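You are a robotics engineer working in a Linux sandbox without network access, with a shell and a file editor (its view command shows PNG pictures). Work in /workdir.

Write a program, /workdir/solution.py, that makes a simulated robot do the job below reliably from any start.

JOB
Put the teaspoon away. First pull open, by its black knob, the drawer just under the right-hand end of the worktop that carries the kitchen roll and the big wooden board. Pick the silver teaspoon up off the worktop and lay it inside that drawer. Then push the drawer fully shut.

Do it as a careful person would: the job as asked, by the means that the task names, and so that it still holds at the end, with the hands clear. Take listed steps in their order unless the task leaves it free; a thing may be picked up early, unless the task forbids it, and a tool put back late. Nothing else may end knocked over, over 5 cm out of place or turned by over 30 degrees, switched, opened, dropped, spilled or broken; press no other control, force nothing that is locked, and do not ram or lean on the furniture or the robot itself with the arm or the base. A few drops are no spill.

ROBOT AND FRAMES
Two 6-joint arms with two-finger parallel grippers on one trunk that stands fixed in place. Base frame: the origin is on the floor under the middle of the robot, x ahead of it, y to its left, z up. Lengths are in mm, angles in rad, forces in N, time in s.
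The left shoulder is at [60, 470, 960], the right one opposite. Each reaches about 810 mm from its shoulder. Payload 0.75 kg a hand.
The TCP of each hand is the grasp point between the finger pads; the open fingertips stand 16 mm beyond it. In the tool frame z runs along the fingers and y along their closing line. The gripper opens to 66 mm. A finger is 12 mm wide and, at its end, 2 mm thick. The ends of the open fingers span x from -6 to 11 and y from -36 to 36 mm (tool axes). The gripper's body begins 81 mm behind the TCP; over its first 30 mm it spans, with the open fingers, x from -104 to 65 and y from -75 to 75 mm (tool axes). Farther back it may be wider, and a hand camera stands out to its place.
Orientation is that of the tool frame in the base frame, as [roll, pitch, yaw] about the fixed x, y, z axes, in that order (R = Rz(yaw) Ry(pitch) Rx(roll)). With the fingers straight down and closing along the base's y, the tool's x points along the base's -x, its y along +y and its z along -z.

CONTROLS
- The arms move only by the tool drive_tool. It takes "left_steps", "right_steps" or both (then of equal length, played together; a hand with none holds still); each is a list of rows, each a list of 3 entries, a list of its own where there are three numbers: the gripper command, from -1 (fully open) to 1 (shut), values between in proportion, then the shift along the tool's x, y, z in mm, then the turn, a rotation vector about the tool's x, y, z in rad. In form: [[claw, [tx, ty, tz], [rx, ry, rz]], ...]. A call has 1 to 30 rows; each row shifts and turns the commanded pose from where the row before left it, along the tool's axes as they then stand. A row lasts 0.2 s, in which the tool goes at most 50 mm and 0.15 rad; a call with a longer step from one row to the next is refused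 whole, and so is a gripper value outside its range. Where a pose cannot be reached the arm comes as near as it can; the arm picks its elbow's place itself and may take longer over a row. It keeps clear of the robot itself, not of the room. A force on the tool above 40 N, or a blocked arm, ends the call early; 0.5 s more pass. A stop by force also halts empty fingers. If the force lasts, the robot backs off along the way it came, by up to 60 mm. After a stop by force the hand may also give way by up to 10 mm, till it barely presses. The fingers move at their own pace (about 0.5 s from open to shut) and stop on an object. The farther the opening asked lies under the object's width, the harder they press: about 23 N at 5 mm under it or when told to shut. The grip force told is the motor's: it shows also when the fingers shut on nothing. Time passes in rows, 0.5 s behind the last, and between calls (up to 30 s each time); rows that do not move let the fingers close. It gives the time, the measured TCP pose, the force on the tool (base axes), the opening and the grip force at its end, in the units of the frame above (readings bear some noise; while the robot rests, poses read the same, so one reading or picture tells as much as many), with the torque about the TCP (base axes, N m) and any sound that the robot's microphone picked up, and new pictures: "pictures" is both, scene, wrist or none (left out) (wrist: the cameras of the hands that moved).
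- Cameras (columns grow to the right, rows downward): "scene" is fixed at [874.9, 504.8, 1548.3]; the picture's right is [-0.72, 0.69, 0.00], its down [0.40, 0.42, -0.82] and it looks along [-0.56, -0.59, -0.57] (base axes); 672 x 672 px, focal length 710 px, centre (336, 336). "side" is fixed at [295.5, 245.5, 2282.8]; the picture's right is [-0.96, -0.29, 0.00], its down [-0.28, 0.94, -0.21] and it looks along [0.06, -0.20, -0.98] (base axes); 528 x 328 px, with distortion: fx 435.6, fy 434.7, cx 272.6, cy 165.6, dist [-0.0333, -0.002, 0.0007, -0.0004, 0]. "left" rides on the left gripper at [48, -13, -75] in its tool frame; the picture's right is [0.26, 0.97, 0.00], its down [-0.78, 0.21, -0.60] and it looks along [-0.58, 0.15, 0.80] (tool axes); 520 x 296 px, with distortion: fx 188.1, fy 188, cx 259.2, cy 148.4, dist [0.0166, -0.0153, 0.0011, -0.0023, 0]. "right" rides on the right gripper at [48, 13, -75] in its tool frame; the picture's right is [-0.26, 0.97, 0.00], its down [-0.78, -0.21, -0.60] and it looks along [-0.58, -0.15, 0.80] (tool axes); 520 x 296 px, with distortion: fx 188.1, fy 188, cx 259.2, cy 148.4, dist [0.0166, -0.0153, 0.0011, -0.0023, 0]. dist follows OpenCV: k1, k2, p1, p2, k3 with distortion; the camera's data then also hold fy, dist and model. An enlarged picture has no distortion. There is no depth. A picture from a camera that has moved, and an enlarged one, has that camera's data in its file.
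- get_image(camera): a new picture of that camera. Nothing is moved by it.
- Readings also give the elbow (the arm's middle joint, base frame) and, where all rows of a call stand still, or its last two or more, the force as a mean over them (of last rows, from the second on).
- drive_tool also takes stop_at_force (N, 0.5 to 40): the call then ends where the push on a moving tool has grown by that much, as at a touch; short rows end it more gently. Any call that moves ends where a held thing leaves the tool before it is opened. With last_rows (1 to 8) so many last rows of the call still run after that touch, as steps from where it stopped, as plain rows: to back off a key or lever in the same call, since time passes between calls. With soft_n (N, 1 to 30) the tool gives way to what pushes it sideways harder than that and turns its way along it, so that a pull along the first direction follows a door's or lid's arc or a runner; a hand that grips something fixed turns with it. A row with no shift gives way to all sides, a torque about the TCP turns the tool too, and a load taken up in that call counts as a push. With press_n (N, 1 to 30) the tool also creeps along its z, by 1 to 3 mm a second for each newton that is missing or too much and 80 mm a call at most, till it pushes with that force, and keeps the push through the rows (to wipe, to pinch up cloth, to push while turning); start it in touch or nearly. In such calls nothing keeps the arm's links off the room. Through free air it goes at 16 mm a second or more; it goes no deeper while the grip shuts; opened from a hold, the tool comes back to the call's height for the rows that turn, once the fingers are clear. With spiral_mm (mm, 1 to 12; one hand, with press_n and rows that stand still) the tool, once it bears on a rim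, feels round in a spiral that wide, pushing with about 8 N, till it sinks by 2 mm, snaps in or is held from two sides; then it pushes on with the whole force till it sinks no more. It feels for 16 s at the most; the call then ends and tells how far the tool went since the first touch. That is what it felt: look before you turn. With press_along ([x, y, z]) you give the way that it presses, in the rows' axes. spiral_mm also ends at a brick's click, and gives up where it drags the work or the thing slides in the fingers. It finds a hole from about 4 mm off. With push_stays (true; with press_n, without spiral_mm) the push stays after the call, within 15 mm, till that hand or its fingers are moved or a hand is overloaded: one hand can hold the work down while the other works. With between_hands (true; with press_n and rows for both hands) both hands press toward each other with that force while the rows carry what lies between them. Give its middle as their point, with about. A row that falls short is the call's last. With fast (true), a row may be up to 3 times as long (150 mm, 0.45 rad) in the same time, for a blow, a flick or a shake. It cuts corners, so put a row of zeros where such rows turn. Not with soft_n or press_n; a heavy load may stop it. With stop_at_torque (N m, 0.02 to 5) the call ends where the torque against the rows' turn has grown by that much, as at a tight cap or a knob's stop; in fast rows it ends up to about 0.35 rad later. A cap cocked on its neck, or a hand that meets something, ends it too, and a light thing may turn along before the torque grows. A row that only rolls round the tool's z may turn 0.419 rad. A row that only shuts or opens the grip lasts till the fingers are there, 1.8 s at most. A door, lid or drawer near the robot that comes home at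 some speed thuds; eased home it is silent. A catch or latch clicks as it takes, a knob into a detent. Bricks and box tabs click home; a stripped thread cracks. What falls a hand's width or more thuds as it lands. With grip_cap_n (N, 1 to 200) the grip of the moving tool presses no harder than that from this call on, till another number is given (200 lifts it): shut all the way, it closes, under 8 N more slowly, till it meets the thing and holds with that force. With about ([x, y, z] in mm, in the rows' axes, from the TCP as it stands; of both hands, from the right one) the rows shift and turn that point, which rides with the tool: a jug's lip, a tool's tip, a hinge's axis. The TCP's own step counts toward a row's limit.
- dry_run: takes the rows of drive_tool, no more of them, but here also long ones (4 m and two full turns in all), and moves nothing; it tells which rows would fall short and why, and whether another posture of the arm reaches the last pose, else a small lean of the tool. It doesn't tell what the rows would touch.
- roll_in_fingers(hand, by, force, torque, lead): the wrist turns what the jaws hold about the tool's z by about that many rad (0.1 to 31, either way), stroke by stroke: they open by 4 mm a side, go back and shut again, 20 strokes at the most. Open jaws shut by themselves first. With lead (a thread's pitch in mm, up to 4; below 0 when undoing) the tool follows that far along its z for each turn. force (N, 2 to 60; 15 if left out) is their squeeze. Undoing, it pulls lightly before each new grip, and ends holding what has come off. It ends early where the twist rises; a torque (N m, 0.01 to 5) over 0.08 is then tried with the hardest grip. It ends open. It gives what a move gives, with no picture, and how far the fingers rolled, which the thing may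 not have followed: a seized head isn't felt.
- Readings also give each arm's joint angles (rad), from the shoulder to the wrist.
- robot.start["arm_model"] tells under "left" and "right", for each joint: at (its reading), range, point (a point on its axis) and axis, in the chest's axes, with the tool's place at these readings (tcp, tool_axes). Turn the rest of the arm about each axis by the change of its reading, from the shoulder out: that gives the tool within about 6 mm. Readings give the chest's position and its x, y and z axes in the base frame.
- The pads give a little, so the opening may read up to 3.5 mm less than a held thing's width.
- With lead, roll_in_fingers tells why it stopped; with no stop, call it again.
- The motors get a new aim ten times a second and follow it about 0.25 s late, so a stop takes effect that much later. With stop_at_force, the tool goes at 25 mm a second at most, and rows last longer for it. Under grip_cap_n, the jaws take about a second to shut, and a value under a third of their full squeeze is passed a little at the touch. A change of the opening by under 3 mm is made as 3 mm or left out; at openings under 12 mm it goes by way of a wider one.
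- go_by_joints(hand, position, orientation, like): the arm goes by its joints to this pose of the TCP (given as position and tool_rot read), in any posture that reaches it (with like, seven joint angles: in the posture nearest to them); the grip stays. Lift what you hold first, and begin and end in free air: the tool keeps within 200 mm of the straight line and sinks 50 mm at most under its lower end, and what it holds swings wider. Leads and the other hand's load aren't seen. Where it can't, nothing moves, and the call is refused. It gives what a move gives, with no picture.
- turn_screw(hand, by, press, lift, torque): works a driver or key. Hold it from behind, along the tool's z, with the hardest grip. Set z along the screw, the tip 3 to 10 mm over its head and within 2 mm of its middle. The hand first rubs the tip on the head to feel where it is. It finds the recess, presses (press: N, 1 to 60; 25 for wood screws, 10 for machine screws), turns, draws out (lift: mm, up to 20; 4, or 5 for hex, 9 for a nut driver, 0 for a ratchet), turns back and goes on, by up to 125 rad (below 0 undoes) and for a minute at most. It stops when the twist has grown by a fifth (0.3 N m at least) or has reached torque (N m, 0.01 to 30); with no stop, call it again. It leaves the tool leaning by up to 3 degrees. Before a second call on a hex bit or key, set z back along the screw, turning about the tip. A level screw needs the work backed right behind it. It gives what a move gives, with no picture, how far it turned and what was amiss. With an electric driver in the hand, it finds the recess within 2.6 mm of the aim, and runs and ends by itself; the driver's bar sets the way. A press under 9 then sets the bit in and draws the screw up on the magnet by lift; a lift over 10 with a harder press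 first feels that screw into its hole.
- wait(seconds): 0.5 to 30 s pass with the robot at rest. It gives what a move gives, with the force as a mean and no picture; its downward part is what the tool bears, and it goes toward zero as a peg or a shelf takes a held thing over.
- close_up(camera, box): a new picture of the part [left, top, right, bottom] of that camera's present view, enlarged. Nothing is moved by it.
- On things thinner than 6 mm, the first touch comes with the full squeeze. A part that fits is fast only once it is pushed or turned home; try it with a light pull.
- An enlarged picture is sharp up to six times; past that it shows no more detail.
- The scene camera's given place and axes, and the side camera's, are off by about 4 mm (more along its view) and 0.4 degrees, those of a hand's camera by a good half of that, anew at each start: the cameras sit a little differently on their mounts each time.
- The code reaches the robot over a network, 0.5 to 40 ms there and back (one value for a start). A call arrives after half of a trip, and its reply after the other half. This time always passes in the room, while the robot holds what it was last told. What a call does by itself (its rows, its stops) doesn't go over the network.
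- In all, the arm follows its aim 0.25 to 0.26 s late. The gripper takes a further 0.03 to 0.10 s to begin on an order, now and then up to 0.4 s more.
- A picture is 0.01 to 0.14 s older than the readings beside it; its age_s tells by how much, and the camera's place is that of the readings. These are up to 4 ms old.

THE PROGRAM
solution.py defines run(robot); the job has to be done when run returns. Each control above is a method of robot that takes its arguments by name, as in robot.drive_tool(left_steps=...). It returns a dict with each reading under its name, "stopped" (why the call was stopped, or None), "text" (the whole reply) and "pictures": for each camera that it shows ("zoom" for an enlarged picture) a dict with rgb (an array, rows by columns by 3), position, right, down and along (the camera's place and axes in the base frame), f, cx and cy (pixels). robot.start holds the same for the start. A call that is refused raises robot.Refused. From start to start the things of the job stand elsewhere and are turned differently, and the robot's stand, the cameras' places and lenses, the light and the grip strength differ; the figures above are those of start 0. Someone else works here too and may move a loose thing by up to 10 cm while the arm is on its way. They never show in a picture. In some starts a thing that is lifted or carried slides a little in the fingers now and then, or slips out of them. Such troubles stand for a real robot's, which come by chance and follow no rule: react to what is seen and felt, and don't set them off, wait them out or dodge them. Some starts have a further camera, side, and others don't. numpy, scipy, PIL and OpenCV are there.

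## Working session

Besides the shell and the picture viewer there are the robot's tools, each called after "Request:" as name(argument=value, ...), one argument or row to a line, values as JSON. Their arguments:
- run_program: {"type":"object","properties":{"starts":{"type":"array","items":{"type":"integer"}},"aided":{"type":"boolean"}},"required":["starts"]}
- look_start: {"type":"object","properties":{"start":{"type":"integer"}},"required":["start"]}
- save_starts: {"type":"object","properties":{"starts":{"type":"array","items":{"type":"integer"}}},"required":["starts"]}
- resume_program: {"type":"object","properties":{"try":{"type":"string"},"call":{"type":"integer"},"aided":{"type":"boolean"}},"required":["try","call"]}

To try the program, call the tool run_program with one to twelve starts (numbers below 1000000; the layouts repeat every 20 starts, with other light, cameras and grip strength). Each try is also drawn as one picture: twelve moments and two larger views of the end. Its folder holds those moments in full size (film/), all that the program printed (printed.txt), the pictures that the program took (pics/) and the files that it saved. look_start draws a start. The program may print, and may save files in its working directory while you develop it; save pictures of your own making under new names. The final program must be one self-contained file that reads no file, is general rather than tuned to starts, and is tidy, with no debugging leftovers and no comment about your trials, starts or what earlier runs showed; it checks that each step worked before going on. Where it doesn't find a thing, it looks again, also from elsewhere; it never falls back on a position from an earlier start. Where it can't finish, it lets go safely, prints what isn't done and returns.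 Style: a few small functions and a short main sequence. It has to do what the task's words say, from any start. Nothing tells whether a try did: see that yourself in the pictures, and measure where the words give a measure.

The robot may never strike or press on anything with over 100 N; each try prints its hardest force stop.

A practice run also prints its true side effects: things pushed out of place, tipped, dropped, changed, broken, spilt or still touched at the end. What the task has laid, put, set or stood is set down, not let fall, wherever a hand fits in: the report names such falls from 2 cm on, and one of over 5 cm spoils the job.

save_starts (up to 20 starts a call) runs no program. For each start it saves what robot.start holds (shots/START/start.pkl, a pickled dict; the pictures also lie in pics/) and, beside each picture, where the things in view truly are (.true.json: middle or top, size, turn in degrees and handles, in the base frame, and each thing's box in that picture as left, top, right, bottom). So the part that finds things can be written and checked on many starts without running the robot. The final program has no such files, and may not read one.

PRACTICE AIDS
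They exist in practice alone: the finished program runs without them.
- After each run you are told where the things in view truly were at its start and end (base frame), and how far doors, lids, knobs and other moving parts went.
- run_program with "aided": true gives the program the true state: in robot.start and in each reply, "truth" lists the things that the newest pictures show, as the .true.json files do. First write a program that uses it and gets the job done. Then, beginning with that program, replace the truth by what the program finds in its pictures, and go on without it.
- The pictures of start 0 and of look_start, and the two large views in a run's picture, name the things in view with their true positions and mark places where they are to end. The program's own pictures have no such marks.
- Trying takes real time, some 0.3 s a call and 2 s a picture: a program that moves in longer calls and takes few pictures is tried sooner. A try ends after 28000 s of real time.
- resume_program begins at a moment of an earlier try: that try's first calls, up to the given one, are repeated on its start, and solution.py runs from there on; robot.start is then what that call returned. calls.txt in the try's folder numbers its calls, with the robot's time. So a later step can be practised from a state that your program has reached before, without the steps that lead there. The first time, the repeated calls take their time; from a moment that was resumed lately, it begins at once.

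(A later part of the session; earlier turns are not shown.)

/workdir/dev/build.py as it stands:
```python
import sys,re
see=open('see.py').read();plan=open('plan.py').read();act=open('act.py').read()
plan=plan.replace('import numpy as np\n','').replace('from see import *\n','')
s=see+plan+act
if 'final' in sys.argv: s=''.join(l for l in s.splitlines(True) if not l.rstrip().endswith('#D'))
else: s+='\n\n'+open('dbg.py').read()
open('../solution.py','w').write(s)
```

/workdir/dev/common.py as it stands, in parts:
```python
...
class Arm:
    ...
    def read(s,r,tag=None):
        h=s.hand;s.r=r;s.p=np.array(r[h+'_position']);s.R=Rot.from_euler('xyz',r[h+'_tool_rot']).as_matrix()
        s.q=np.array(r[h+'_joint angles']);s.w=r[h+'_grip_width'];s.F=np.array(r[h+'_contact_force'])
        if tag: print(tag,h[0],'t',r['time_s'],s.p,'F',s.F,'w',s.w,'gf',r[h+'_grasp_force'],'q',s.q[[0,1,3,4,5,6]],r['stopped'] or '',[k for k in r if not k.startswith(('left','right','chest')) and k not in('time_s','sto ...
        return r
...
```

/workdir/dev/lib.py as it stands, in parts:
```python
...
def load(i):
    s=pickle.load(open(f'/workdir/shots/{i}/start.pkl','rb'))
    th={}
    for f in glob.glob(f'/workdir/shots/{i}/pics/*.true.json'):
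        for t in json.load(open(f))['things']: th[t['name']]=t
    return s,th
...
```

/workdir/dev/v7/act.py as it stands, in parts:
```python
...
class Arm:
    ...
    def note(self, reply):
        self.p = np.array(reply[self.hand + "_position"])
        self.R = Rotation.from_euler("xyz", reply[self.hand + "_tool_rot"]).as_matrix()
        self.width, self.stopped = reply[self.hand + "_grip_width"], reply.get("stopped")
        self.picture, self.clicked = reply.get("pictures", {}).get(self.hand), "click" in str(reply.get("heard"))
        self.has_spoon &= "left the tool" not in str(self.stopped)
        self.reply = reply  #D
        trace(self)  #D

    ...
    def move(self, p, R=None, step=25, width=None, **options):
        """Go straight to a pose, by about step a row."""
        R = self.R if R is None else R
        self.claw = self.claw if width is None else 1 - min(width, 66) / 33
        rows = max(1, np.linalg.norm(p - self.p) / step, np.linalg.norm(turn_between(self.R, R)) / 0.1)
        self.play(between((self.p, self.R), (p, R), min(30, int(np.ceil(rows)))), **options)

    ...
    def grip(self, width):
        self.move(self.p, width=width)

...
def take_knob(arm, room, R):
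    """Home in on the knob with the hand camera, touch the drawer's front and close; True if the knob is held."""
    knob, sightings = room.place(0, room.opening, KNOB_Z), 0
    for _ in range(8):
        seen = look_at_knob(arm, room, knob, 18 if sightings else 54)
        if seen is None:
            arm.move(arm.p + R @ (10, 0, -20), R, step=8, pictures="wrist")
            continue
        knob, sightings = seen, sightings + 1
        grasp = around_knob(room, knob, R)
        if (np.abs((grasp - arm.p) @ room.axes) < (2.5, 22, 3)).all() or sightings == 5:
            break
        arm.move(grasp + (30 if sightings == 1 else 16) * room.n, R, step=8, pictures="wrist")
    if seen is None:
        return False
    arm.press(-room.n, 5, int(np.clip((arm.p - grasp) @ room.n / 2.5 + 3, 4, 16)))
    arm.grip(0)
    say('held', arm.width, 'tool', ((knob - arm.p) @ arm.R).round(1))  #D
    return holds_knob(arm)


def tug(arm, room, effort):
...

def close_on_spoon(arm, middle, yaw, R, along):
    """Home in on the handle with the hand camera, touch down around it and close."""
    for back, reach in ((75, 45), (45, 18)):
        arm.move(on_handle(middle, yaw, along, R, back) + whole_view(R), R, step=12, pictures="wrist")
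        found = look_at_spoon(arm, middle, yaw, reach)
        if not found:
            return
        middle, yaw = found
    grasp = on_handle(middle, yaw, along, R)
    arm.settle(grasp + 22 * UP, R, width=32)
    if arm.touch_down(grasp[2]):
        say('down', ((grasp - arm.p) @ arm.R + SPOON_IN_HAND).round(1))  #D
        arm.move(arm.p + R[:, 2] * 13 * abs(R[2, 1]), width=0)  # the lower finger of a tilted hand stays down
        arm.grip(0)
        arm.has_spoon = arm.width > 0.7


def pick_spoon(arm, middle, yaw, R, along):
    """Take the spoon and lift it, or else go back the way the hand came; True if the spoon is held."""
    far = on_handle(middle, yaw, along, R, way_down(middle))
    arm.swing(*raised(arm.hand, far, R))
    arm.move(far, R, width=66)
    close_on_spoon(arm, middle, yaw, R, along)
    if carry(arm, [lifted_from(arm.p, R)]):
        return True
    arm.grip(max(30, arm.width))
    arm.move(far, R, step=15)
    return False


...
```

```bash
cd /workdir/dev && python3 - <<'E'
s=open('act.py').read()
s=s.replace('''        self.width, self.stopped = reply[self.hand + "_grip_width"], reply.get("stopped")
        self.picture, self.clicked = reply.get("pictures", {}).get(self.hand), "click" in str(reply.get("heard"))
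''','''        self.width, self.squeeze = reply[self.hand + "_grip_width"], reply[self.hand + "_grasp_force"]
        self.stopped, self.clicked = reply.get("stopped"), "click" in str(reply.get("heard"))
        self.picture = reply.get("pictures", {}).get(self.hand)
''')
s=s.replace('''def close_on_spoon(arm, middle, yaw, R, along):
    """Home in on the handle with the hand camera, touch down around it and close."""
''','''def close_on_spoon(arm, middle, yaw, R, along, empty):
    """Home in on the handle with the hand camera, touch down around it and close; empty is the squeeze on nothing."""
''')
s=s.replace('''        arm.has_spoon = arm.width > 0.7
''','''        arm.has_spoon = arm.width > 0.7 or arm.squeeze > 1.2 * empty
        say('squeeze', arm.width, arm.squeeze, empty)  #D
''')
s=s.replace('''    arm.move(far, R, width=66)
    close_on_spoon(arm, middle, yaw, R, along)
''','''    arm.grip(0)
    empty = arm.squeeze
    arm.move(far, R, width=66)
    close_on_spoon(arm, middle, yaw, R, along, empty)
''')
open('act.py','w').write(s)
E
diff v7/act.py act.py; python3 mk8.py 088_start382 033_zoom,034_zoom 628,-366; sed -n 45,56p ../runs/088_start382/calls.txt | cut -c1-200
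```

```text
19,20c19,21
<         self.width, self.stopped = reply[self.hand + "_grip_width"], reply.get("stopped")
<         self.picture, self.clicked = reply.get("pictures", {}).get(self.hand), "click" in str(reply.get("heard"))
---
>         self.width, self.squeeze = reply[self.hand + "_grip_width"], reply[self.hand + "_grasp_force"]
>         self.stopped, self.clicked = reply.get("stopped"), "click" in str(reply.get("heard"))
>         self.picture = reply.get("pictures", {}).get(self.hand)
374,375c375,376
< def close_on_spoon(arm, middle, yaw, R, along):
<     """Home in on the handle with the hand camera, touch down around it and close."""
---
> def close_on_spoon(arm, middle, yaw, R, along, empty):
>     """Home in on the handle with the hand camera, touch down around it and close; empty is the squeeze on nothing."""
388c389,390
<         arm.has_spoon = arm.width > 0.7
---
>         arm.has_spoon = arm.width > 0.7 or arm.squeeze > 1.2 * empty
>         say('squeeze', arm.width, arm.squeeze, empty)  #D
394a397,398
>     arm.grip(0)
>     empty = arm.squeeze
396c400
<     close_on_spoon(arm, middle, yaw, R, along)
---
>     close_on_spoon(arm, middle, yaw, R, along, empty)
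45 67.3 s drive_tool
46 71.5 s drive_tool
47 72.9 s drive_tool
48 74.2 s drive_tool
49 76.0 s drive_tool
50 78.5 s go_by_joints
51 80.0 s go_by_joints
52 80.0 s close_up
53 80.0 s close_up
54 91.0 s go_by_joints
55 92.2 s drive_tool
56 96.7 s drive_tool
```

Request:
resume_program(
  try="088_start382",
  call=51,
  aided=true,
)

```text
start 382: the program ran to its end; ended at 413 s after 174 calls; force stops 6, the hardest at 43 N; side effects: tea spoon was dropped, not set down; teaspoon was let fall 20 cm into its place; picture: runs/090_start382/film.png
truly, at the start (base frame, mm): cutlery drawer middle [781.0, -519.0, 763.0], slid to 0.0 (shut 0.0, open 410.0); teaspoon middle [671.0, -483.0, 917.0], turned 118.0 degrees
truly, at the end (base frame, mm): cutlery drawer middle [578.0, -316.0, 763.0], slid to 286.9 (shut 0.0, open 410.0); teaspoon middle [424.0, -395.0, 743.0], turned -21.0 degrees; far1 drawer top [629.0, -367.0, 736.0], turned -135.0 degrees; coffee pod middle [162.0, 940.0, 1022.0], turned -135.0 degrees; coffee pod middle [162.0, 940.0, 939.0], turned -135.0 degrees; coffee pod middle [113.0, 990.0, 1022.0], turned -135.0 degrees; coffee pod middle [113.0, 990.0, 939.0], turned -135.0 degrees; toddler beaker middle [588.0, -684.0, 953.0], turned -135.0 degrees
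truly, parts that move: cutlery drawer slides from 0 (shut) to 410 (open) mm: 0 at the start, 0 to 290 on the way, 286.9 at the end; cereal cupboard door turns from 0 (shut) to 100 (open) degrees: 0 at the start, 0 to 0 on the way, 0 at the end
Not done: setting the spoon down. It slipped and fell into the drawer, and I cannot take it up again.
```

```bash
cd /workdir/dev && cut -c1-230 ../runs/090_start382/trace.txt | sed -E 's/q\[[^]]*\]//' | head -150
```

```text
 80.0 l [ 200.  614. 1107.] F[ 1.  1. -0.] w66.0 g0    | 290.0 spoon  2.0 5
 80.0 r [ 202. -614. 1106.] F[ 7. -5.  6.] w29.9 g0    | 290.0 spoon  2.0 5
## scene knob 0.41 [  3.4 299.8 785. ]
## drawer spoon 0.58 [162. 156.] 0.0
## drawer spoon 0.61 [161. 146.] 0.0
## grasp right along 10 slack 10,14 lean,aside,skew,tilt,pitch [  0. -45.  10.  -0.   0.] view -0.87
 93.0 r [ 180.  154. 1125.] F[11.  6. -7.] w29.9 g0    | 290.0 spoon [160. 147. 743.] 2.0 5
 94.0 r [ 179.  154. 1126.] F[10.  5. -6.] w0.0 g24    | 290.0 spoon [160. 147. 743.] 2.0 5
 95.1 r [ 152.  139. 1060.] F[12.  6. -6.] w66.0 g0    | 290.0 spoon [160. 147. 743.] 2.0 5
 99.6 r [170. 152. 834.] F[-0. -2.  6.] w66.0 g0    | 290.0 spoon [160. 147. 743.] 2.0 5
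## hand spoon 0.88 [2. 2. 0.] 2.0 tool [-12.9   2.7  98.3]
101.0 r [167. 153. 804.] F[-3. -1. 10.] w65.6 g0    | 290.0 spoon [160. 147. 743.] 2.0 5
## hand spoon 0.87 [2.  0.5 0. ] 2.0 tool [-12.6  -0.2  68. ]
102.3 r [157. 144. 770.] F[8. 6. 6.] w32.6 g0    | 290.0 spoon [160. 147. 743.] 2.0 5
103.2 r [148. 137. 775.] F[10.  4.  3.] w32.6 g0    | 290.0 spoon [160. 147. 743.] 2.0 5
105.5 r [147. 137. 765.] F[7. 4. 6.] w32.6 g0    | 290.0 spoon [160. 147. 743.] 2.0 5
107.3 r [146. 137. 757.] F[7. 4. 5.] w32.6 g0    | 290.0 spoon [160. 147. 743.] 2.0 5
109.0 r [146. 137. 752.] F[ 8.  4. 13.] w32.3 g0    | 290.0 spoon [160. 147. 743.] 2.0 5
110.8 r [145. 137. 752.] F[ 6.  4. 12.] w32.3 g0    | 290.0 spoon [160. 147. 743.] 2.0 5
## down [3.7 0.1 3.1]
111.7 r [143. 138. 752.] F[8. 8. 9.] w0.0 g28    | 288.6 spoon [156. 145. 749.] 2.0 88
112.4 r [143. 138. 752.] F[ 7.  7. 11.] w0.0 g28    | 288.6 spoon [156. 145. 749.] 2.0 88
## squeeze 0.0 27.9 24.3
114.2 r [144. 137. 752.] F[-2. -2. -0.] w29.9 g0    | 289.3 spoon [161. 139. 743.] -3.0 13
118.9 r [ 152.  137. 1040.] F[-3. -1. -8.] w29.9 g0    | 289.3 spoon [161. 139. 743.] -3.0 13
119.7 r [ 152.  137. 1041.] F[-2. -2. -8.] w29.9 g0    | 289.3 spoon [161. 139. 743.] -3.0 13
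121.0 r [ 152.  138. 1083.] F[ 0.  0. -8.] w29.9 g0    | 289.3 spoon [161. 139. 743.] -3.0 13
122.1 r [ 168.  147. 1129.] F[-3. -2. -8.] w29.9 g0    | 289.3 spoon [161. 139. 743.] -3.0 13
124.0 r [ 477.  124. 1106.] F[  1. -12.   6.] w29.9 g0    | 289.3 spoon [161. 139. 743.] -3.0 13
## drawer spoon 0.61 [163. 149.] 356.0
## drawer spoon 0.61 [163. 136.] 356.0
## grasp right along 10 slack 9,22 lean,aside,skew,tilt,pitch [  0. -45.  20.  -0.   0.] view -0.87
137.0 r [ 182.  143. 1125.] F[10.  6. -6.] w29.9 g0    | 289.3 spoon [161. 139. 743.] -3.0 13
137.9 r [ 181.  143. 1125.] F[ 9.  6. -6.] w0.0 g24    | 289.3 spoon [161. 139. 743.] -3.0 13
139.1 r [ 155.  127. 1061.] F[11.  5. -8.] w65.6 g0    | 289.3 spoon [161. 139. 743.] -3.0 13
143.6 r [174. 138. 834.] F[-1.  0.  6.] w65.6 g0    | 289.3 spoon [161. 139. 743.] -3.0 13
## hand spoon 0.87 [-1.   3.5  0. ] 4.0 tool [-10.1   7.5  97.6]
145.0 r [172. 141. 805.] F[-5. -1.  9.] w65.6 g0    | 289.3 spoon [161. 139. 743.] -3.0 13
## hand spoon 0.84 [ 0.5 -1.   0. ] -2.0 tool [-10.3   2.4  68.8]
146.3 r [165. 136. 770.] F[8. 6. 6.] w31.6 g0    | 289.3 spoon [161. 139. 743.] -3.0 13
147.2 r [153. 130. 775.] F[9. 5. 3.] w31.6 g0    | 289.3 spoon [161. 139. 743.] -3.0 13
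149.8 r [153. 129. 763.] F[8. 4. 7.] w31.6 g0    | 289.3 spoon [161. 139. 743.] -3.0 13
151.5 r [153. 129. 755.] F[8. 5. 7.] w31.6 g0    | 289.3 spoon [161. 139. 743.] -3.0 13
153.2 r [152. 129. 752.] F[ 6.  4. 13.] w31.6 g0    | 289.3 spoon [161. 139. 743.] -3.0 13
155.0 r [152. 129. 752.] F[ 7.  4. 10.] w31.6 g0    | 289.2 spoon [161. 139. 743.] -3.0 13
## down [3.2 0.1 3. ]
155.9 r [146. 131. 752.] F[2. 7. 6.] w0.0 g28    | 288.0 spoon [158. 135. 750.] 3.0 89
156.7 r [146. 131. 752.] F[2. 6. 6.] w0.0 g28    | 288.0 spoon [158. 135. 750.] 3.0 89
## squeeze 0.0 27.9 24.4
158.4 r [146. 132. 752.] F[-1.  0. -0.] w29.9 g0    | 288.0 spoon [158. 133. 743.] -11.0 13
163.2 r [ 156.  125. 1042.] F[-1. -1. -7.] w29.9 g0    | 288.0 spoon [158. 133. 743.] -11.0 13
163.9 r [ 156.  125. 1043.] F[-2. -2. -8.] w29.9 g0    | 288.0 spoon [158. 133. 743.] -11.0 13
165.2 r [ 156.  125. 1085.] F[ 2.  2. -8.] w29.9 g0    | 288.0 spoon [158. 133. 743.] -11.0 13
166.2 r [ 172.  135. 1130.] F[-5. -4. -3.] w29.9 g0    | 288.0 spoon [158. 133. 743.] -11.0 13
168.0 r [ 477.  124. 1107.] F[ -0. -11.   5.] w29.9 g0    | 288.0 spoon [158. 133. 743.] -11.0 13
## drawer spoon 0.80 [161. 142.] 348.0
## drawer spoon 0.64 [161. 132.] 348.0
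## grasp right along -12 slack 2,13 lean,aside,skew,tilt,pitch [  0. -45. -10.  -0.   0.] view -0.87
180.8 r [ 196.  167. 1126.] F[10.  5. -7.] w29.9 g0    | 288.0 spoon [158. 133. 743.] -11.0 13
181.7 r [ 195.  168. 1126.] F[ 7.  4. -4.] w0.0 g25    | 288.0 spoon [158. 133. 743.] -11.0 13
183.1 r [ 166.  153. 1056.] F[11.  7. -5.] w65.6 g0    | 288.0 spoon [158. 133. 743.] -11.0 13
187.6 r [170. 169. 833.] F[-4. -2. 11.] w65.3 g0    | 288.0 spoon [158. 133. 743.] -11.0 13
## hand spoon 0.85 [ 9.5 -4.   0. ] 2.0 tool [-36.5  -4.   97.3]
189.2 r [160. 166. 813.] F[-5.  5. 31.] w63.2 g0    | 288.0 spoon [158. 133. 743.] -11.0 13
## hand spoon 0.78 [-1.   0.5  0. ] 0.0 tool [-27.1 -13.3  77.8]
190.7 r [166. 151. 763.] F[-13.   9.  17.] w28.9 g0    | 287.9 spoon [158. 133. 743.] -11.0 13
191.6 r [167. 150. 763.] F[-14.  12.  -6.] w28.6 g0    | 285.8 spoon [158. 131. 743.] -11.0 13
193.3 r [166. 147. 763.] F[-12.  12.  10.] w28.9 g0    | 283.0 spoon [158. 128. 743.] -11.0 13
## down [-4.4  0.9 17.5]
194.3 r [174. 138. 760.] F[-4.  1. 10.] w0.0 g24    | 282.9 spoon [164. 122. 743.] -9.0 4
195.0 r [175. 138. 760.] F[-5.  1. 11.] w0.0 g24    | 282.9 spoon [164. 122. 743.] -9.0 3
## squeeze 0.0 24.5 24.6
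196.8 r [166. 141. 761.] F[-12.   1.  -6.] w27.5 g0    | 282.9 spoon [164. 122. 743.] -9.0 0
197.9 r [165. 142. 769.] F[-3.  0.  5.] w29.9 g0   STOP stopped in row 3 (right hand): the force on the tool passed its limit at 40 N (the readings are from after the | 283.1 spoon [164. 122. 
199.2 r [165. 142. 769.] F[-1. -1.  0.] w29.6 g0    | 283.1 spoon [164. 122. 743.] -9.0 0
204.2 r [167. 144. 964.] F[-2. -1. -9.] w29.6 g0    | 283.1 spoon [164. 122. 743.] -9.0 0
206.1 r [ 206.  167. 1131.] F[-2. -3. -6.] w29.6 g0    | 283.1 spoon [164. 122. 743.] -9.0 0
208.0 r [ 477.  123. 1106.] F[ -1. -11.   6.] w29.6 g0    | 283.1 spoon [164. 122. 743.] -9.0 0
## drawer spoon 0.71 [167. 132.] 348.0
## drawer spoon 0.63 [166. 120.] 348.0
## grasp right along -12 slack 7,7 lean,aside,skew,tilt,pitch [  6. -45.   0.   2.   6.] view -0.91
221.0 r [ 212.  188. 1126.] F[ 9.  4. -7.] w29.6 g0    | 283.1 spoon [164. 122. 743.] -9.0 0
221.9 r [ 211.  188. 1125.] F[ 9.  3. -8.] w0.0 g24    | 283.1 spoon [164. 122. 743.] -9.0 0
223.3 r [ 180.  173. 1056.] F[11.  6. -5.] w66.0 g0    | 283.1 spoon [164. 122. 743.] -9.0 0
227.8 r [157. 127. 830.] F[-3.  0.  7.] w66.0 g0    | 283.1 spoon [164. 122. 743.] -9.0 0
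## hand spoon 0.68 [ 5.  -5.5  0. ] 4.0 tool [-13.4   7.8  93. ]
229.2 r [155. 118. 802.] F[-4.  0. 15.] w64.9 g0    | 283.1 spoon [164. 122. 743.] -9.0 0
## hand spoon 0.67 [ 6.5 -1.   0. ] 0.0 tool [-12.8   4.1  65.4]
230.5 r [162. 125. 778.] F[-20.  -8.  13.] w30.3 g0    | 283.1 spoon [164. 122. 743.] -9.0 0
231.7 r [161. 128. 777.] F[-3.  1. -2.] w31.3 g0   STOP stopped in row 2 (right hand): the force on the tool passed its limit at 40 N (the readings are from after the | 284.4 spoon [164. 123. 
234.6 r [160. 126. 766.] F[ 0. -0.  5.] w32.0 g0    | 284.4 spoon [164. 123. 743.] -9.0 0
236.6 r [160. 125. 762.] F[ 3.  3. 12.] w32.0 g0    | 284.4 spoon [164. 123. 743.] -9.0 0
238.3 r [160. 125. 762.] F[ 3.  2. 13.] w32.0 g0    | 284.4 spoon [164. 123. 743.] -9.0 0
## down [-10.6   6.7  14.9]
239.2 r [160. 125. 762.] F[ 7.  6. 11.] w4.4 g31    | 284.4 spoon [160. 126. 744.] -14.0 19
240.0 r [160. 125. 762.] F[ 6.  4. 12.] w4.4 g31    | 284.4 spoon [160. 126. 744.] -14.0 19
## squeeze 4.4 31.3 24.3
241.6 r [167. 130. 774.] F[-2. -1.  0.] w0.0 g24   STOP stopped in row 3 (right hand): the held thing left the tool; the commanded pose is now the measured one | 284.3 spoon [164. 124. 743.] -
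242.5 r [164. 132. 774.] F[-4.  1. -2.] w28.9 g0    | 284.3 spoon [164. 124. 743.] -17.0 0
246.8 r [ 183.  170. 1046.] F[-2. -2. -8.] w29.9 g0    | 284.3 spoon [164. 124. 743.] -17.0 0
247.6 r [ 183.  170. 1046.] F[-2. -2. -8.] w29.9 g0    | 284.3 spoon [164. 124. 743.] -17.0 0
248.9 r [ 181.  171. 1087.] F[ 1. -1. -8.] w29.9 g0    | 284.3 spoon [164. 124. 743.] -17.0 0
249.8 r [ 199.  179. 1130.] F[-6. -4.  2.] w29.9 g0    | 284.3 spoon [164. 124. 743.] -17.0 0
252.5 r [ 477.  124. 1106.] F[ -1. -11.   6.] w29.9 g0    | 284.3 spoon [164. 124. 743.] -17.0 0
## drawer spoon 0.80 [167. 134.] 340.0
## drawer spoon 0.64 [166. 122.] 340.0
## grasp right along 0 slack 4,8 lean,aside,skew,tilt,pitch [ 15. -30. -20.  -6.  14.] view -0.96
264.5 r [ 358.  164. 1106.] F[-1. -3. -2.] w29.9 g0    | 284.3 spoon [164. 124. 743.] -17.0 0
266.6 r [ 239.  215. 1124.] F[-8. -3.  8.] w29.9 g0    | 284.3 spoon [164. 124. 743.] -17.0 0
267.6 r [ 239.  215. 1124.] F[-7. -3.  2.] w0.0 g24    | 284.3 spoon [164. 124. 743.] -17.0 0
268.9 r [ 208.  208. 1051.] F[ 7.  2. -2.] w65.6 g0    | 284.3 spoon [164. 124. 743.] -17.0 0
273.6 r [168. 127. 833.] F[ 1.  7. 13.] w64.9 g0    | 284.1 spoon [164. 124. 743.] -17.0 0
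## hand spoon 0.81 [ 9.5 -7.   0. ] 2.0 tool [-18.4   9.4  94.7]
275.5 r [153. 109. 817.] F[-5. -0.  3.] w64.9 g0   STOP stopped in row 4 (right hand): the force on the tool passed its limit at 40 N (the readings are from after the | 278.8 spoon [164. 119. 
## hand spoon 0.73 [ 2.  -5.5  0. ] 2.0 tool [-29.8  26.3  72.7]
277.0 r [162. 114. 787.] F[-4. -2. 13.] w30.9 g0    | 278.9 spoon [164. 119. 743.] -17.0 0
278.0 r [162. 112. 786.] F[-7. -4. 26.] w30.9 g0    | 279.4 spoon [165. 119. 743.] -17.0 0
281.7 r [163. 117. 784.] F[-14.  -4.  10.] w29.9 g0    | 283.7 spoon [165. 124. 743.] -17.0 0
282.4 r [163. 117. 784.] F[-12.  -5.  12.] w29.9 g0    | 283.8 spoon [165. 124. 743.] -17.0 0
286.8 r [ 205.  204. 1030.] F[-3. -2. -9.] w28.9 g0    | 289.7 spoon [164. 130. 743.] -17.0 0
287.5 r [ 205.  204. 1031.] F[-2. -2. -8.] w28.9 g0    | 289.7 spoon [164. 130. 743.] -17.0 0
288.8 r [ 206.  205. 1071.] F[-3. -2. -8.] w28.9 g0    | 289.7 spoon [164. 130. 743.] -17.0 0
290.1 r [ 234.  213. 1131.] F[-9. -3.  7.] w28.9 g0    | 289.7 spoon [164. 130. 743.] -17.0 0
292.2 r [ 357.  163. 1109.] F[-3. -2.  4.] w28.9 g0    | 289.7 spoon [164. 130. 743.] -17.0 0
293.7 r [ 477.  127. 1108.] F[-0. -5.  5.] w28.9 g0    | 289.7 spoon [164. 130. 743.] -17.0 0
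## drawer spoon 0.77 [167. 140.] 340.0
## drawer spoon 0.65 [165. 127.] 340.0
## grasp right along -25 slack 5,5 lean,aside,skew,tilt,pitch [  0. -45. -20.  -0.   0.] view -0.87
306.2 r [ 208.  179. 1126.] F[ 9.  4. -8.] w28.9 g0    | 289.7 spoon [164. 130. 743.] -17.0 0
307.1 r [ 207.  179. 1126.] F[ 6.  4. -3.] w0.0 g24    | 289.7 spoon [164. 130. 743.] -17.0 0
308.5 r [ 177.  163. 1055.] F[10.  6. -5.] w65.6 g0    | 289.7 spoon [164. 130. 743.] -17.0 0
313.0 r [171. 184. 834.] F[-6. -2. 16.] w64.9 g0    | 289.7 spoon [164. 130. 743.] -17.0 0
## hand spoon 0.88 [11.  -5.5  0. ] 4.0 tool [-54.6   0.6  99.1]
314.8 r [158. 179. 813.] F[-5. -2. -0.] w64.6 g0   STOP stopped in row 4 (right hand): the force on the tool passed its limit at 40 N (the readings are from after the | 289.7 spoon [164. 130. 743.] 
## hand spoon 0.81 [-1.   0.5  0. ] -2.0 tool [-47.1 -14.2  77.6]
316.3 r [169. 156. 781.] F[-3.  8. 12.] w30.3 g0    | 289.7 spoon [164. 130. 743.] -17.0 0
317.3 r [168. 152. 780.] F[ 1. 14. 27.] w30.6 g0    | 285.9 spoon [164. 126. 743.] -17.0 0
320.8 r [169. 151. 779.] F[-10.   6.  11.] w29.6 g0    | 285.2 spoon [165. 125. 743.] -17.0 0
321.5 r [169. 151. 779.] F[-9.  7. 10.] w29.6 g0    | 285.1 spoon [165. 125. 743.] -17.0 0
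325.9 r [ 181.  155. 1034.] F[-3. -2. -8.] w30.6 g0    | 285.1 spoon [165. 125. 743.] -17.0 0
326.6 r [ 181.  155. 1034.] F[-2. -1. -8.] w30.6 g0    | 285.1 spoon [165. 125. 743.] -17.0 0
327.9 r [ 181.  155. 1074.] F[-3. -1. -8.] w30.6 g0    | 285.1 spoon [165. 125. 743.] -17.0 0
329.1 r [ 201.  167. 1131.] F[-2. -1. -8.] w30.6 g0    | 285.1 spoon [165. 125. 743.] -17.0 0
331.0 r [ 477.  124. 1106.] F[ -1. -10.   6.] w30.6 g0    | 285.1 spoon [165. 125. 743.] -17.0 0
## drawer spoon 0.79 [167. 134.] 340.0
## drawer spoon 0.63 [166. 124.] 340.0
## grasp right along -12 slack 4,7 lean,aside,skew,tilt,pitch [ 15. -45. -20.   2.  15.] view -0.71
343.6 r [ 349.  171. 1106.] F[-3. -5.  2.] w30.6 g0    | 285.1 spoon [165. 125. 743.] -17.0 0
345.3 r [ 224.  230. 1122.] F[-9. -3.  6.] w30.6 g0    | 285.1 spoon [165. 125. 743.] -17.0 0
346.3 r [ 224.  230. 1123.] F[-7. -2.  3.] w0.0 g24    | 285.1 spoon [165. 125. 743.] -17.0 0
```

```bash
cd /workdir/dev && sed -i 's/arm.squeeze > 1.2 \* empty/arm.squeeze > empty + 2/' act.py && grep -n "empty" act.py && python3 mk8.py 088_start382 033_zoom,034_zoom 628,-366
```

```text
6:    """A step cannot be finished; the hands are empty and clear when this is raised."""
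375:def close_on_spoon(arm, middle, yaw, R, along, empty):
376:    """Home in on the handle with the hand camera, touch down around it and close; empty is the squeeze on nothing."""
389:        arm.has_spoon = arm.width > 0.7 or arm.squeeze > empty + 2
390:        say('squeeze', arm.width, arm.squeeze, empty)  #D
398:    empty = arm.squeeze
400:    close_on_spoon(arm, middle, yaw, R, along, empty)
```

Request:
resume_program(
  try="088_start382",
  call=51,
  aided=true,
)

```text
start 382: the program ran to its end; ended at 139 s after 40 calls; force stops 0; side effects: none; picture: runs/091_start382/film.png
truly, at the start (base frame, mm): cutlery drawer middle [781.0, -519.0, 763.0], slid to 0.0 (shut 0.0, open 410.0); teaspoon middle [671.0, -483.0, 917.0], turned 118.0 degrees
truly, at the end (base frame, mm): cutlery drawer middle [575.0, -314.0, 763.0], slid to 290.4 (shut 0.0, open 410.0); teaspoon middle [469.0, -343.0, 743.0], turned 31.0 degrees; far1 drawer top [626.0, -364.0, 736.0], turned -135.0 degrees; coffee pod middle [162.0, 940.0, 1022.0], turned -135.0 degrees; coffee pod middle [162.0, 940.0, 939.0], turned -135.0 degrees; coffee pod middle [113.0, 990.0, 1022.0], turned -135.0 degrees; coffee pod middle [113.0, 990.0, 939.0], turned -135.0 degrees; toddler beaker middle [588.0, -684.0, 953.0], turned -135.0 degrees
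truly, parts that move: cutlery drawer slides from 0 (shut) to 410 (open) mm: 0 at the start, 0 to 290.4 on the way, 290.4 at the end; cereal cupboard door turns from 0 (shut) to 100 (open) degrees: 0 at the start, 0 to 0 on the way, 0 at the end
```

```bash
cd /workdir/dev && cut -c1-200 ../runs/091_start382/trace.txt | sed -E 's/q\[[^]]*\]//' | tail -32; cat sm.py | head -40
```

```text
101.0 r [167. 154. 803.] F[-5. -1. 10.] w65.6 g0    | 290.0 spoon [160. 147. 743.] 2.0 5
## hand spoon 0.88 [ 0.5 -1.   0. ] 0.0 tool [-10.8  -2.2  67.3]
102.3 r [159. 143. 770.] F[8. 6. 6.] w32.6 g0    | 290.0 spoon [160. 147. 743.] 2.0 5
103.2 r [152. 138. 774.] F[7. 5. 1.] w32.6 g0    | 290.0 spoon [160. 147. 743.] 2.0 5
105.6 r [149. 137. 766.] F[4. 2. 6.] w32.6 g0    | 290.0 spoon [160. 147. 743.] 2.0 5
107.3 r [149. 137. 758.] F[5. 4. 6.] w32.6 g0    | 290.0 spoon [160. 147. 743.] 2.0 5
109.0 r [148. 137. 752.] F[ 8.  3. 11.] w32.3 g0    | 290.0 spoon [160. 147. 743.] 2.0 5
110.8 r [148. 136. 752.] F[ 5.  4. 11.] w32.3 g0    | 290.0 spoon [160. 147. 743.] 2.0 5
## down [3.3 0.2 3.1]
111.7 r [145. 137. 752.] F[3. 4. 8.] w0.0 g28    | 289.1 spoon [158. 144. 749.] 2.0 87
112.5 r [145. 137. 752.] F[2. 5. 8.] w0.0 g28    | 289.1 spoon [158. 144. 749.] 1.0 88
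## squeeze 0.0 28.0 24.5
113.6 r [148. 140. 770.] F[ -6.   0. -12.] w0.0 g29    | 289.1 spoon [161. 146. 767.] -1.0 90
114.5 r [146. 138. 783.] F[ -7.  -1. -12.] w0.0 g29    | 289.1 spoon [158. 144. 780.] 1.0 88
## lay u 80 turn 180 slack 55 | h 0+12 in 0 turned 2 slack 21 rot 0.6
115.9 r [146. 138. 795.] F[ -6.   0. -12.] w0.0 g29    | 289.1 spoon [158. 144. 791.] 1.0 88
117.8 r [ 81. 134. 808.] F[12.  6.  3.] w0.0 g29    | 289.1 spoon [ 94. 132. 804.] 37.0 87
118.8 r [ 81. 139. 796.] F[11.  4.  4.] w0.0 g29    | 289.1 spoon [ 94. 136. 792.] 37.0 87
119.5 r [ 79. 139. 795.] F[13.  6.  5.] w0.0 g28    | 289.1 spoon [ 92. 137. 791.] 37.0 86
120.2 r [ 78. 138. 794.] F[5. 2. 4.] w0.0 g29    | 289.1 spoon [ 92. 136. 791.] 37.0 86
121.2 r [ 78. 135. 780.] F[-1. -0.  6.] w0.0 g28    | 289.1 spoon [ 91. 133. 777.] 37.0 86
121.9 r [ 81. 136. 777.] F[-2. -2.  5.] w0.0 g28    | 289.1 spoon [ 95. 134. 774.] 37.0 86
124.8 r [ 81. 137. 756.] F[ 1. -1.  5.] w0.0 g28    | 289.1 spoon [ 95. 134. 753.] 37.0 86
126.6 r [ 81. 136. 752.] F[ 4.  1. 14.] w0.0 g28    | 289.1 spoon [ 94. 134. 749.] 37.0 86
128.3 r [ 81. 136. 752.] F[ 3.  1. 11.] w0.0 g28    | 289.1 spoon [ 94. 134. 749.] 37.0 86
## touch [ 0.9 -1.4 -0.1]
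130.1 r [ 81. 135. 752.] F[2. 0. 0.] w29.9 g0    | 290.4 spoon [ 95. 126. 743.] 33.0 13
135.2 r [ 82. 137. 957.] F[-1. -1. -8.] w29.9 g0    | 290.4 spoon [ 96. 129. 743.] 31.0 13
137.3 r [ 116.  152. 1133.] F[-2. -2. -8.] w29.9 g0    | 290.4 spoon [ 96. 129. 743.] 31.0 13
139.3 r [ 478.  123. 1106.] F[ -1. -11.   5.] w29.9 g0    | 290.4 spoon [ 96. 129. 743.] 31.0 13
## drawer spoon 0.90 [ 99. 140.] 32.0
## drawer spoon 0.72 [101. 127.] 32.0
import sys,glob,re
for d in sorted(glob.glob('/workdir/runs/%s*'%sys.argv[1]),key=lambda d:int(d.split('start')[1])):
    L=open(d+'/trace.txt').read().splitlines();out=[];last=''
    for l in L:
        if not l.startswith('##'):
            last=l
            if 'STOP' in l and 'changed by' not in l: out.append('!'+re.sub(r'.*hand\): ','',l.split('STOP')[1])[:60].replace('the force on the tool passed its limit at','F').split('(')[0].split('|')[0].strip())
            continue
        l=re.sub(r'\s+',' ',l[3:]).replace('[ ','[').replace('. ',' ').replace('.]',']')
        tail=last.split('|')[-1].split()
        if l.startswith('hand knob'): 
            if out and out[-1].startswith('hk'): out[-1]+=' '+l.split()[2][2:]
            else: out.append('hk '+l.split()[2][2:])
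        elif l.startswith('held'): out.append('w'+l.split()[1]+l.split('tool')[1])
        elif l.startswith(('lean','tug','follow','pull','home')): out.append(l+'/'+(tail[0] if tail else ''))
        elif l.startswith('scene knob'): out.append('sk '+' '.join(l.split()[2:5])+'/'+(tail[0] if tail else ''))
        elif l.startswith('hand spoon'): out.append('hs '+l[11:].split('tool')[0])
        elif l.startswith(('down','touch')): out.append(l+' '+re.sub(r'\s+',' ',re.search(r'F\[.*?\] w\S+',last).group(0)+' '+' '.join(tail[2:])))
        else: out.append(l.replace('lean,aside,skew,tilt,pitch ','').replace('stroke ',''))
    print(d.split('/')[-1],' | '.join(out).replace('. ',' '),'\n')
```

```bash
cd /workdir && ls shots | tr '\n' ' '; echo; python3 - <<'E'
import json,glob,numpy as np
for s in range(20):
    fs=glob.glob(f'/workdir/shots/{s}/**/*.true.json',recursive=True)
    T={}
    for f in fs:
        d=json.load(open(f))
        for t in (d if isinstance(d,list) else d.get('things',[])): T[t['name']]=t
    if not T: print(s,'none'); continue
    sp=T.get('teaspoon'); dr=T.get('cutlery drawer')
    if not sp: print(s, list(T)); continue
    c=np.array(sp['centre']); y=np.radians(sp['yaw']); h=np.array([np.cos(y),np.sin(y),0])
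    R=np.array([60,-470,960.]);L=np.array([60,470,960.])
    print(s,c,sp['yaw'],'R mid %.0f end %.0f bowl %.0f | L mid %.0f'%(np.linalg.norm(c-R),np.linalg.norm(c-68*h-R),np.linalg.norm(c+68*h-R),np.linalg.norm(c-L)), dr and dr['centre'], dr and dr.get('yaw'))
E
```

```text
0 1 10 11 12 13 14 15 16 17 18 19 2 20 21 22 23 24 25 26 27 28 29 3 30 31 32 33 34 35 36 37 38 39 4 5 500 501 502 503 505 506 507 508 509 510 511 512 513 514 515 516 517 518 519 523 6 7 8 9 900000 900001 900002 900003 900005 900006 900007 900008 900009 900010 900011 900012 900013 900014 900015 900016 900017 900018 900019 900023 
0 [ 598. -169.  917.] 12.0 R mid 618 end 554 bowl 683 | L mid 836 [745.0, -272.0, 763.0] None
1 [ 634. -160.  917.] -109.0 R mid 654 end 705 bowl 606 | L mid 853 [745.0, -272.0, 763.0] None
2 [ 671. -483.  917.] 118.0 R mid 613 end 648 bowl 583 | L mid 1133 [781.0, -519.0, 763.0] None
3 [ 628. -199.  917.] -14.0 R mid 631 end 580 bowl 685 | L mid 879 [710.0, -165.0, 763.0] None
4 [806. 102. 917.] -113.0 R mid 941 end 1001 bowl 883 | L mid 833 [769.0, 35.0, 763.0] None
5 [ 612. -203.  917.] -77.0 R mid 615 end 633 bowl 603 | L mid 871 [710.0, -236.0, 763.0] None
6 [607. -92. 917.] 160.0 R mid 666 end 708 bowl 629 | L mid 785 [710.0, -236.0, 763.0] None
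7 [ 679. -245.  917.] 170.0 R mid 660 end 720 bowl 602 | L mid 947 [781.0, -378.0, 763.0] None
8 [ 528. -227.  917.] 114.0 R mid 529 end 529 bowl 537 | L mid 841 [710.0, -236.0, 763.0] None
9 [ 647. -107.  917.] -140.0 R mid 692 end 759 bowl 624 | L mid 824 [781.0, -236.0, 763.0] None
10 [ 553. -175.  917.] -75.0 R mid 576 end 598 bowl 561 | L mid 813 [710.0, -236.0, 763.0] None
11 [ 576. -240.  917.] -165.0 R mid 567 end 634 bowl 500 | L mid 879 [745.0, -272.0, 763.0] None
12 [ 622. -209.  917.] -39.0 R mid 621 end 594 bowl 654 | L mid 882 [675.0, -272.0, 763.0] None
13 [ 679. -269.  917.] -90.0 R mid 652 end 676 bowl 635 | L mid 965 [710.0, -236.0, 763.0] None
14 [ 659. -270.  917.] -102.0 R mid 633 end 670 bowl 601 | L mid 953 [710.0, -307.0, 763.0] None
15 [ 617. -185.  917.] 139.0 R mid 627 end 656 bowl 605 | L mid 861 [710.0, -307.0, 763.0] None
16 [ 540. -194.  917.] -80.0 R mid 555 end 582 bowl 536 | L mid 820 [675.0, -272.0, 763.0] None
17 [ 672. -230.  917.] -31.0 R mid 659 end 620 bowl 702 | L mid 931 [710.0, -236.0, 763.0] None
18 [ 598. -494.  917.] 37.0 R mid 540 end 490 bowl 594 | L mid 1105 [710.0, -378.0, 763.0] None
19 [598. -81. 917.] 28.0 R mid 665 end 598 bowl 733 | L mid 771 [710.0, -236.0, 763.0] None
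```

View /workdir/runs/088_start384/film.png

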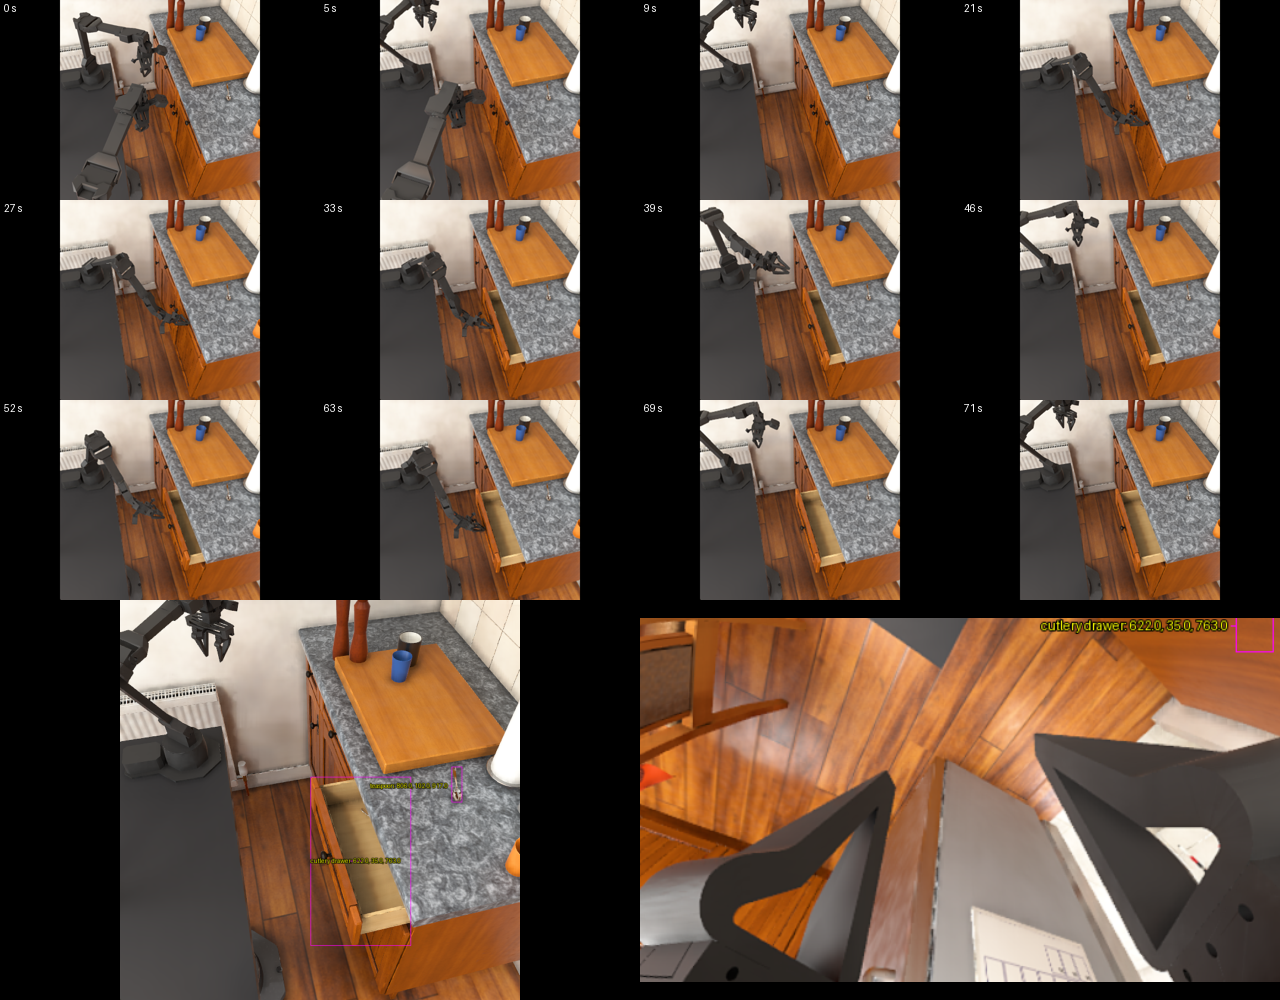

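```bash
cd /workdir/dev && python3 build.py && echo built
```

```text
built
```

Request:
run_program(
  starts=[377,382,312,322,317,337],
  aided=true,
)

```text
start 377: the program ran to its end; ended at 196 s after 100 calls; force stops 1, the hardest at 43 N; side effects: none; picture: runs/092_start377/film.png
truly, at the start (base frame, mm): cutlery drawer middle [710.0, -236.0, 763.0], slid to 0.0 (shut 0.0, open 410.0); teaspoon middle [672.0, -230.0, 917.0], turned -31.0 degrees; magnetic planner middle [-76.0, -952.0, 1070.0], turned 135.0 degrees
truly, at the end (base frame, mm): cutlery drawer middle [710.0, -236.0, 763.0], slid to 0.0 (shut 0.0, open 410.0); teaspoon middle [687.0, -219.0, 743.0], turned 18.0 degrees; magnetic planner middle [-76.0, -952.0, 1070.0], turned 135.0 degrees
truly, parts that move: cutlery drawer slides from 0 (shut) to 410 (open) mm: 0 at the start, 0 to 275.3 on the way, 0 at the end; cereal cupboard door turns from 0 (shut) to 100 (open) degrees: 0 at the start, 0 to 0 on the way, 0 at the end

start 382: the program ran to its end; ended at 147 s after 77 calls; force stops 0; side effects: none; picture: runs/092_start382/film.png
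truly, at the start (base frame, mm): cutlery drawer middle [781.0, -519.0, 763.0], slid to 0.0 (shut 0.0, open 410.0); teaspoon middle [671.0, -483.0, 917.0], turned 118.0 degrees
truly, at the end (base frame, mm): cutlery drawer middle [781.0, -519.0, 763.0], slid to 0.0 (shut 0.0, open 410.0); teaspoon middle [672.0, -529.0, 743.0], turned 69.0 degrees; coffee pod middle [162.0, 940.0, 939.0], turned -135.0 degrees; coffee pod middle [212.0, 990.0, 939.0], turned -135.0 degrees; toddler beaker middle [588.0, -684.0, 953.0], turned -135.0 degrees
truly, parts that move: cutlery drawer slides from 0 (shut) to 410 (open) mm: 0 at the start, 0 to 289 on the way, 0 at the end; cereal cupboard door turns from 0 (shut) to 100 (open) degrees: 0 at the start, 0 to 0 on the way, 0 at the end; utensil drawer slides from 0 (shut) to 410 (open) mm: 0 at the start, 0 to 0 on the way, 0 at the end

start 312: the program ran to its end; ended at 200 s after 106 calls; force stops 1, the hardest at 40 N; side effects: none; picture: runs/092_start312/film.png
truly, at the start (base frame, mm): cutlery drawer middle [675.0, -272.0, 763.0], slid to 0.0 (shut 0.0, open 410.0); teaspoon middle [622.0, -209.0, 917.0], turned -39.0 degrees; toddler beaker middle [467.0, -368.0, 953.0], turned -135.0 degrees
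truly, at the end (base frame, mm): cutlery drawer middle [675.0, -272.0, 763.0], slid to 0.0 (shut 0.0, open 410.0); teaspoon middle [574.0, -270.0, 743.0], turned 35.0 degrees; toddler beaker middle [467.0, -368.0, 953.0], turned -135.0 degrees
truly, parts that move: cutlery drawer slides from 0 (shut) to 410 (open) mm: 0 at the start, 0 to 239 on the way, 0 at the end; cereal cupboard door turns from 0 (shut) to 100 (open) degrees: 0 at the start, 0 to 0 on the way, 0 at the end; utensil drawer slides from 0 (shut) to 410 (open) mm: 0 at the start, 0 to 0 on the way, 0 at the end

start 322: the program ran to its end; ended at 164 s after 91 calls; force stops 0; side effects: none; picture: runs/092_start322/film.png
truly, at the start (base frame, mm): cutlery drawer middle [781.0, -519.0, 763.0], slid to 0.0 (shut 0.0, open 410.0); teaspoon middle [671.0, -483.0, 917.0], turned 118.0 degrees
truly, at the end (base frame, mm): cutlery drawer middle [781.0, -519.0, 763.0], slid to 0.0 (shut 0.0, open 410.0); teaspoon middle [670.0, -514.0, 743.0], turned 63.0 degrees; toddler beaker middle [588.0, -684.0, 953.0], turned -135.0 degrees
truly, parts that move: cutlery drawer slides from 0 (shut) to 410 (open) mm: 0 at the start, 0 to 289.8 on the way, 0 at the end; cereal cupboard door turns from 0 (shut) to 100 (open) degrees: 0 at the start, 0 to 0 on the way, 0 at the end; utensil drawer slides from 0 (shut) to 410 (open) mm: 0 at the start, 0 to 0 on the way, 0 at the end

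start 317: the program ran to its end; ended at 200 s after 103 calls; force stops 1, the hardest at 48 N; side effects: none; picture: runs/092_start317/film.png
truly, at the start (base frame, mm): cutlery drawer middle [710.0, -236.0, 763.0], slid to 0.0 (shut 0.0, open 410.0); teaspoon middle [673.0, -230.0, 917.0], turned -31.0 degrees; toddler beaker middle [603.0, -316.0, 953.0], turned -135.0 degrees
truly, at the end (base frame, mm): cutlery drawer middle [710.0, -236.0, 763.0], slid to 0.0 (shut 0.0, open 410.0); teaspoon middle [699.0, -223.0, 743.0], turned 27.0 degrees; magnetic planner middle [-75.0, -952.0, 1070.0], turned 135.0 degrees
truly, parts that move: cutlery drawer slides from 0 (shut) to 410 (open) mm: 0 at the start, 0 to 274.3 on the way, 0 at the end; cereal cupboard door turns from 0 (shut) to 100 (open) degrees: 0 at the start, 0 to 0 on the way, 0 at the end

start 337: the program ran to its end; ended at 258 s after 138 calls; force stops 1, the hardest at 47 N; side effects: none; picture: runs/092_start337/film.png
truly, at the start (base frame, mm): cutlery drawer middle [710.0, -236.0, 763.0], slid to 0.0 (shut 0.0, open 410.0); teaspoon middle [672.0, -230.0, 917.0], turned -31.0 degrees; toddler beaker middle [603.0, -316.0, 953.0], turned -135.0 degrees
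truly, at the end (base frame, mm): cutlery drawer middle [710.0, -236.0, 763.0], slid to 0.0 (shut 0.0, open 410.0); teaspoon middle [695.0, -192.0, 743.0], turned 33.0 degrees; magnetic planner middle [-76.0, -952.0, 1070.0], turned 135.0 degrees
truly, parts that move: cutlery drawer slides from 0 (shut) to 410 (open) mm: 0 at the start, 0 to 275.6 on the way, 0 at the end; cereal cupboard door turns from 0 (shut) to 100 (open) degrees: 0 at the start, 0 to 0 on the way, 0 at the end
```

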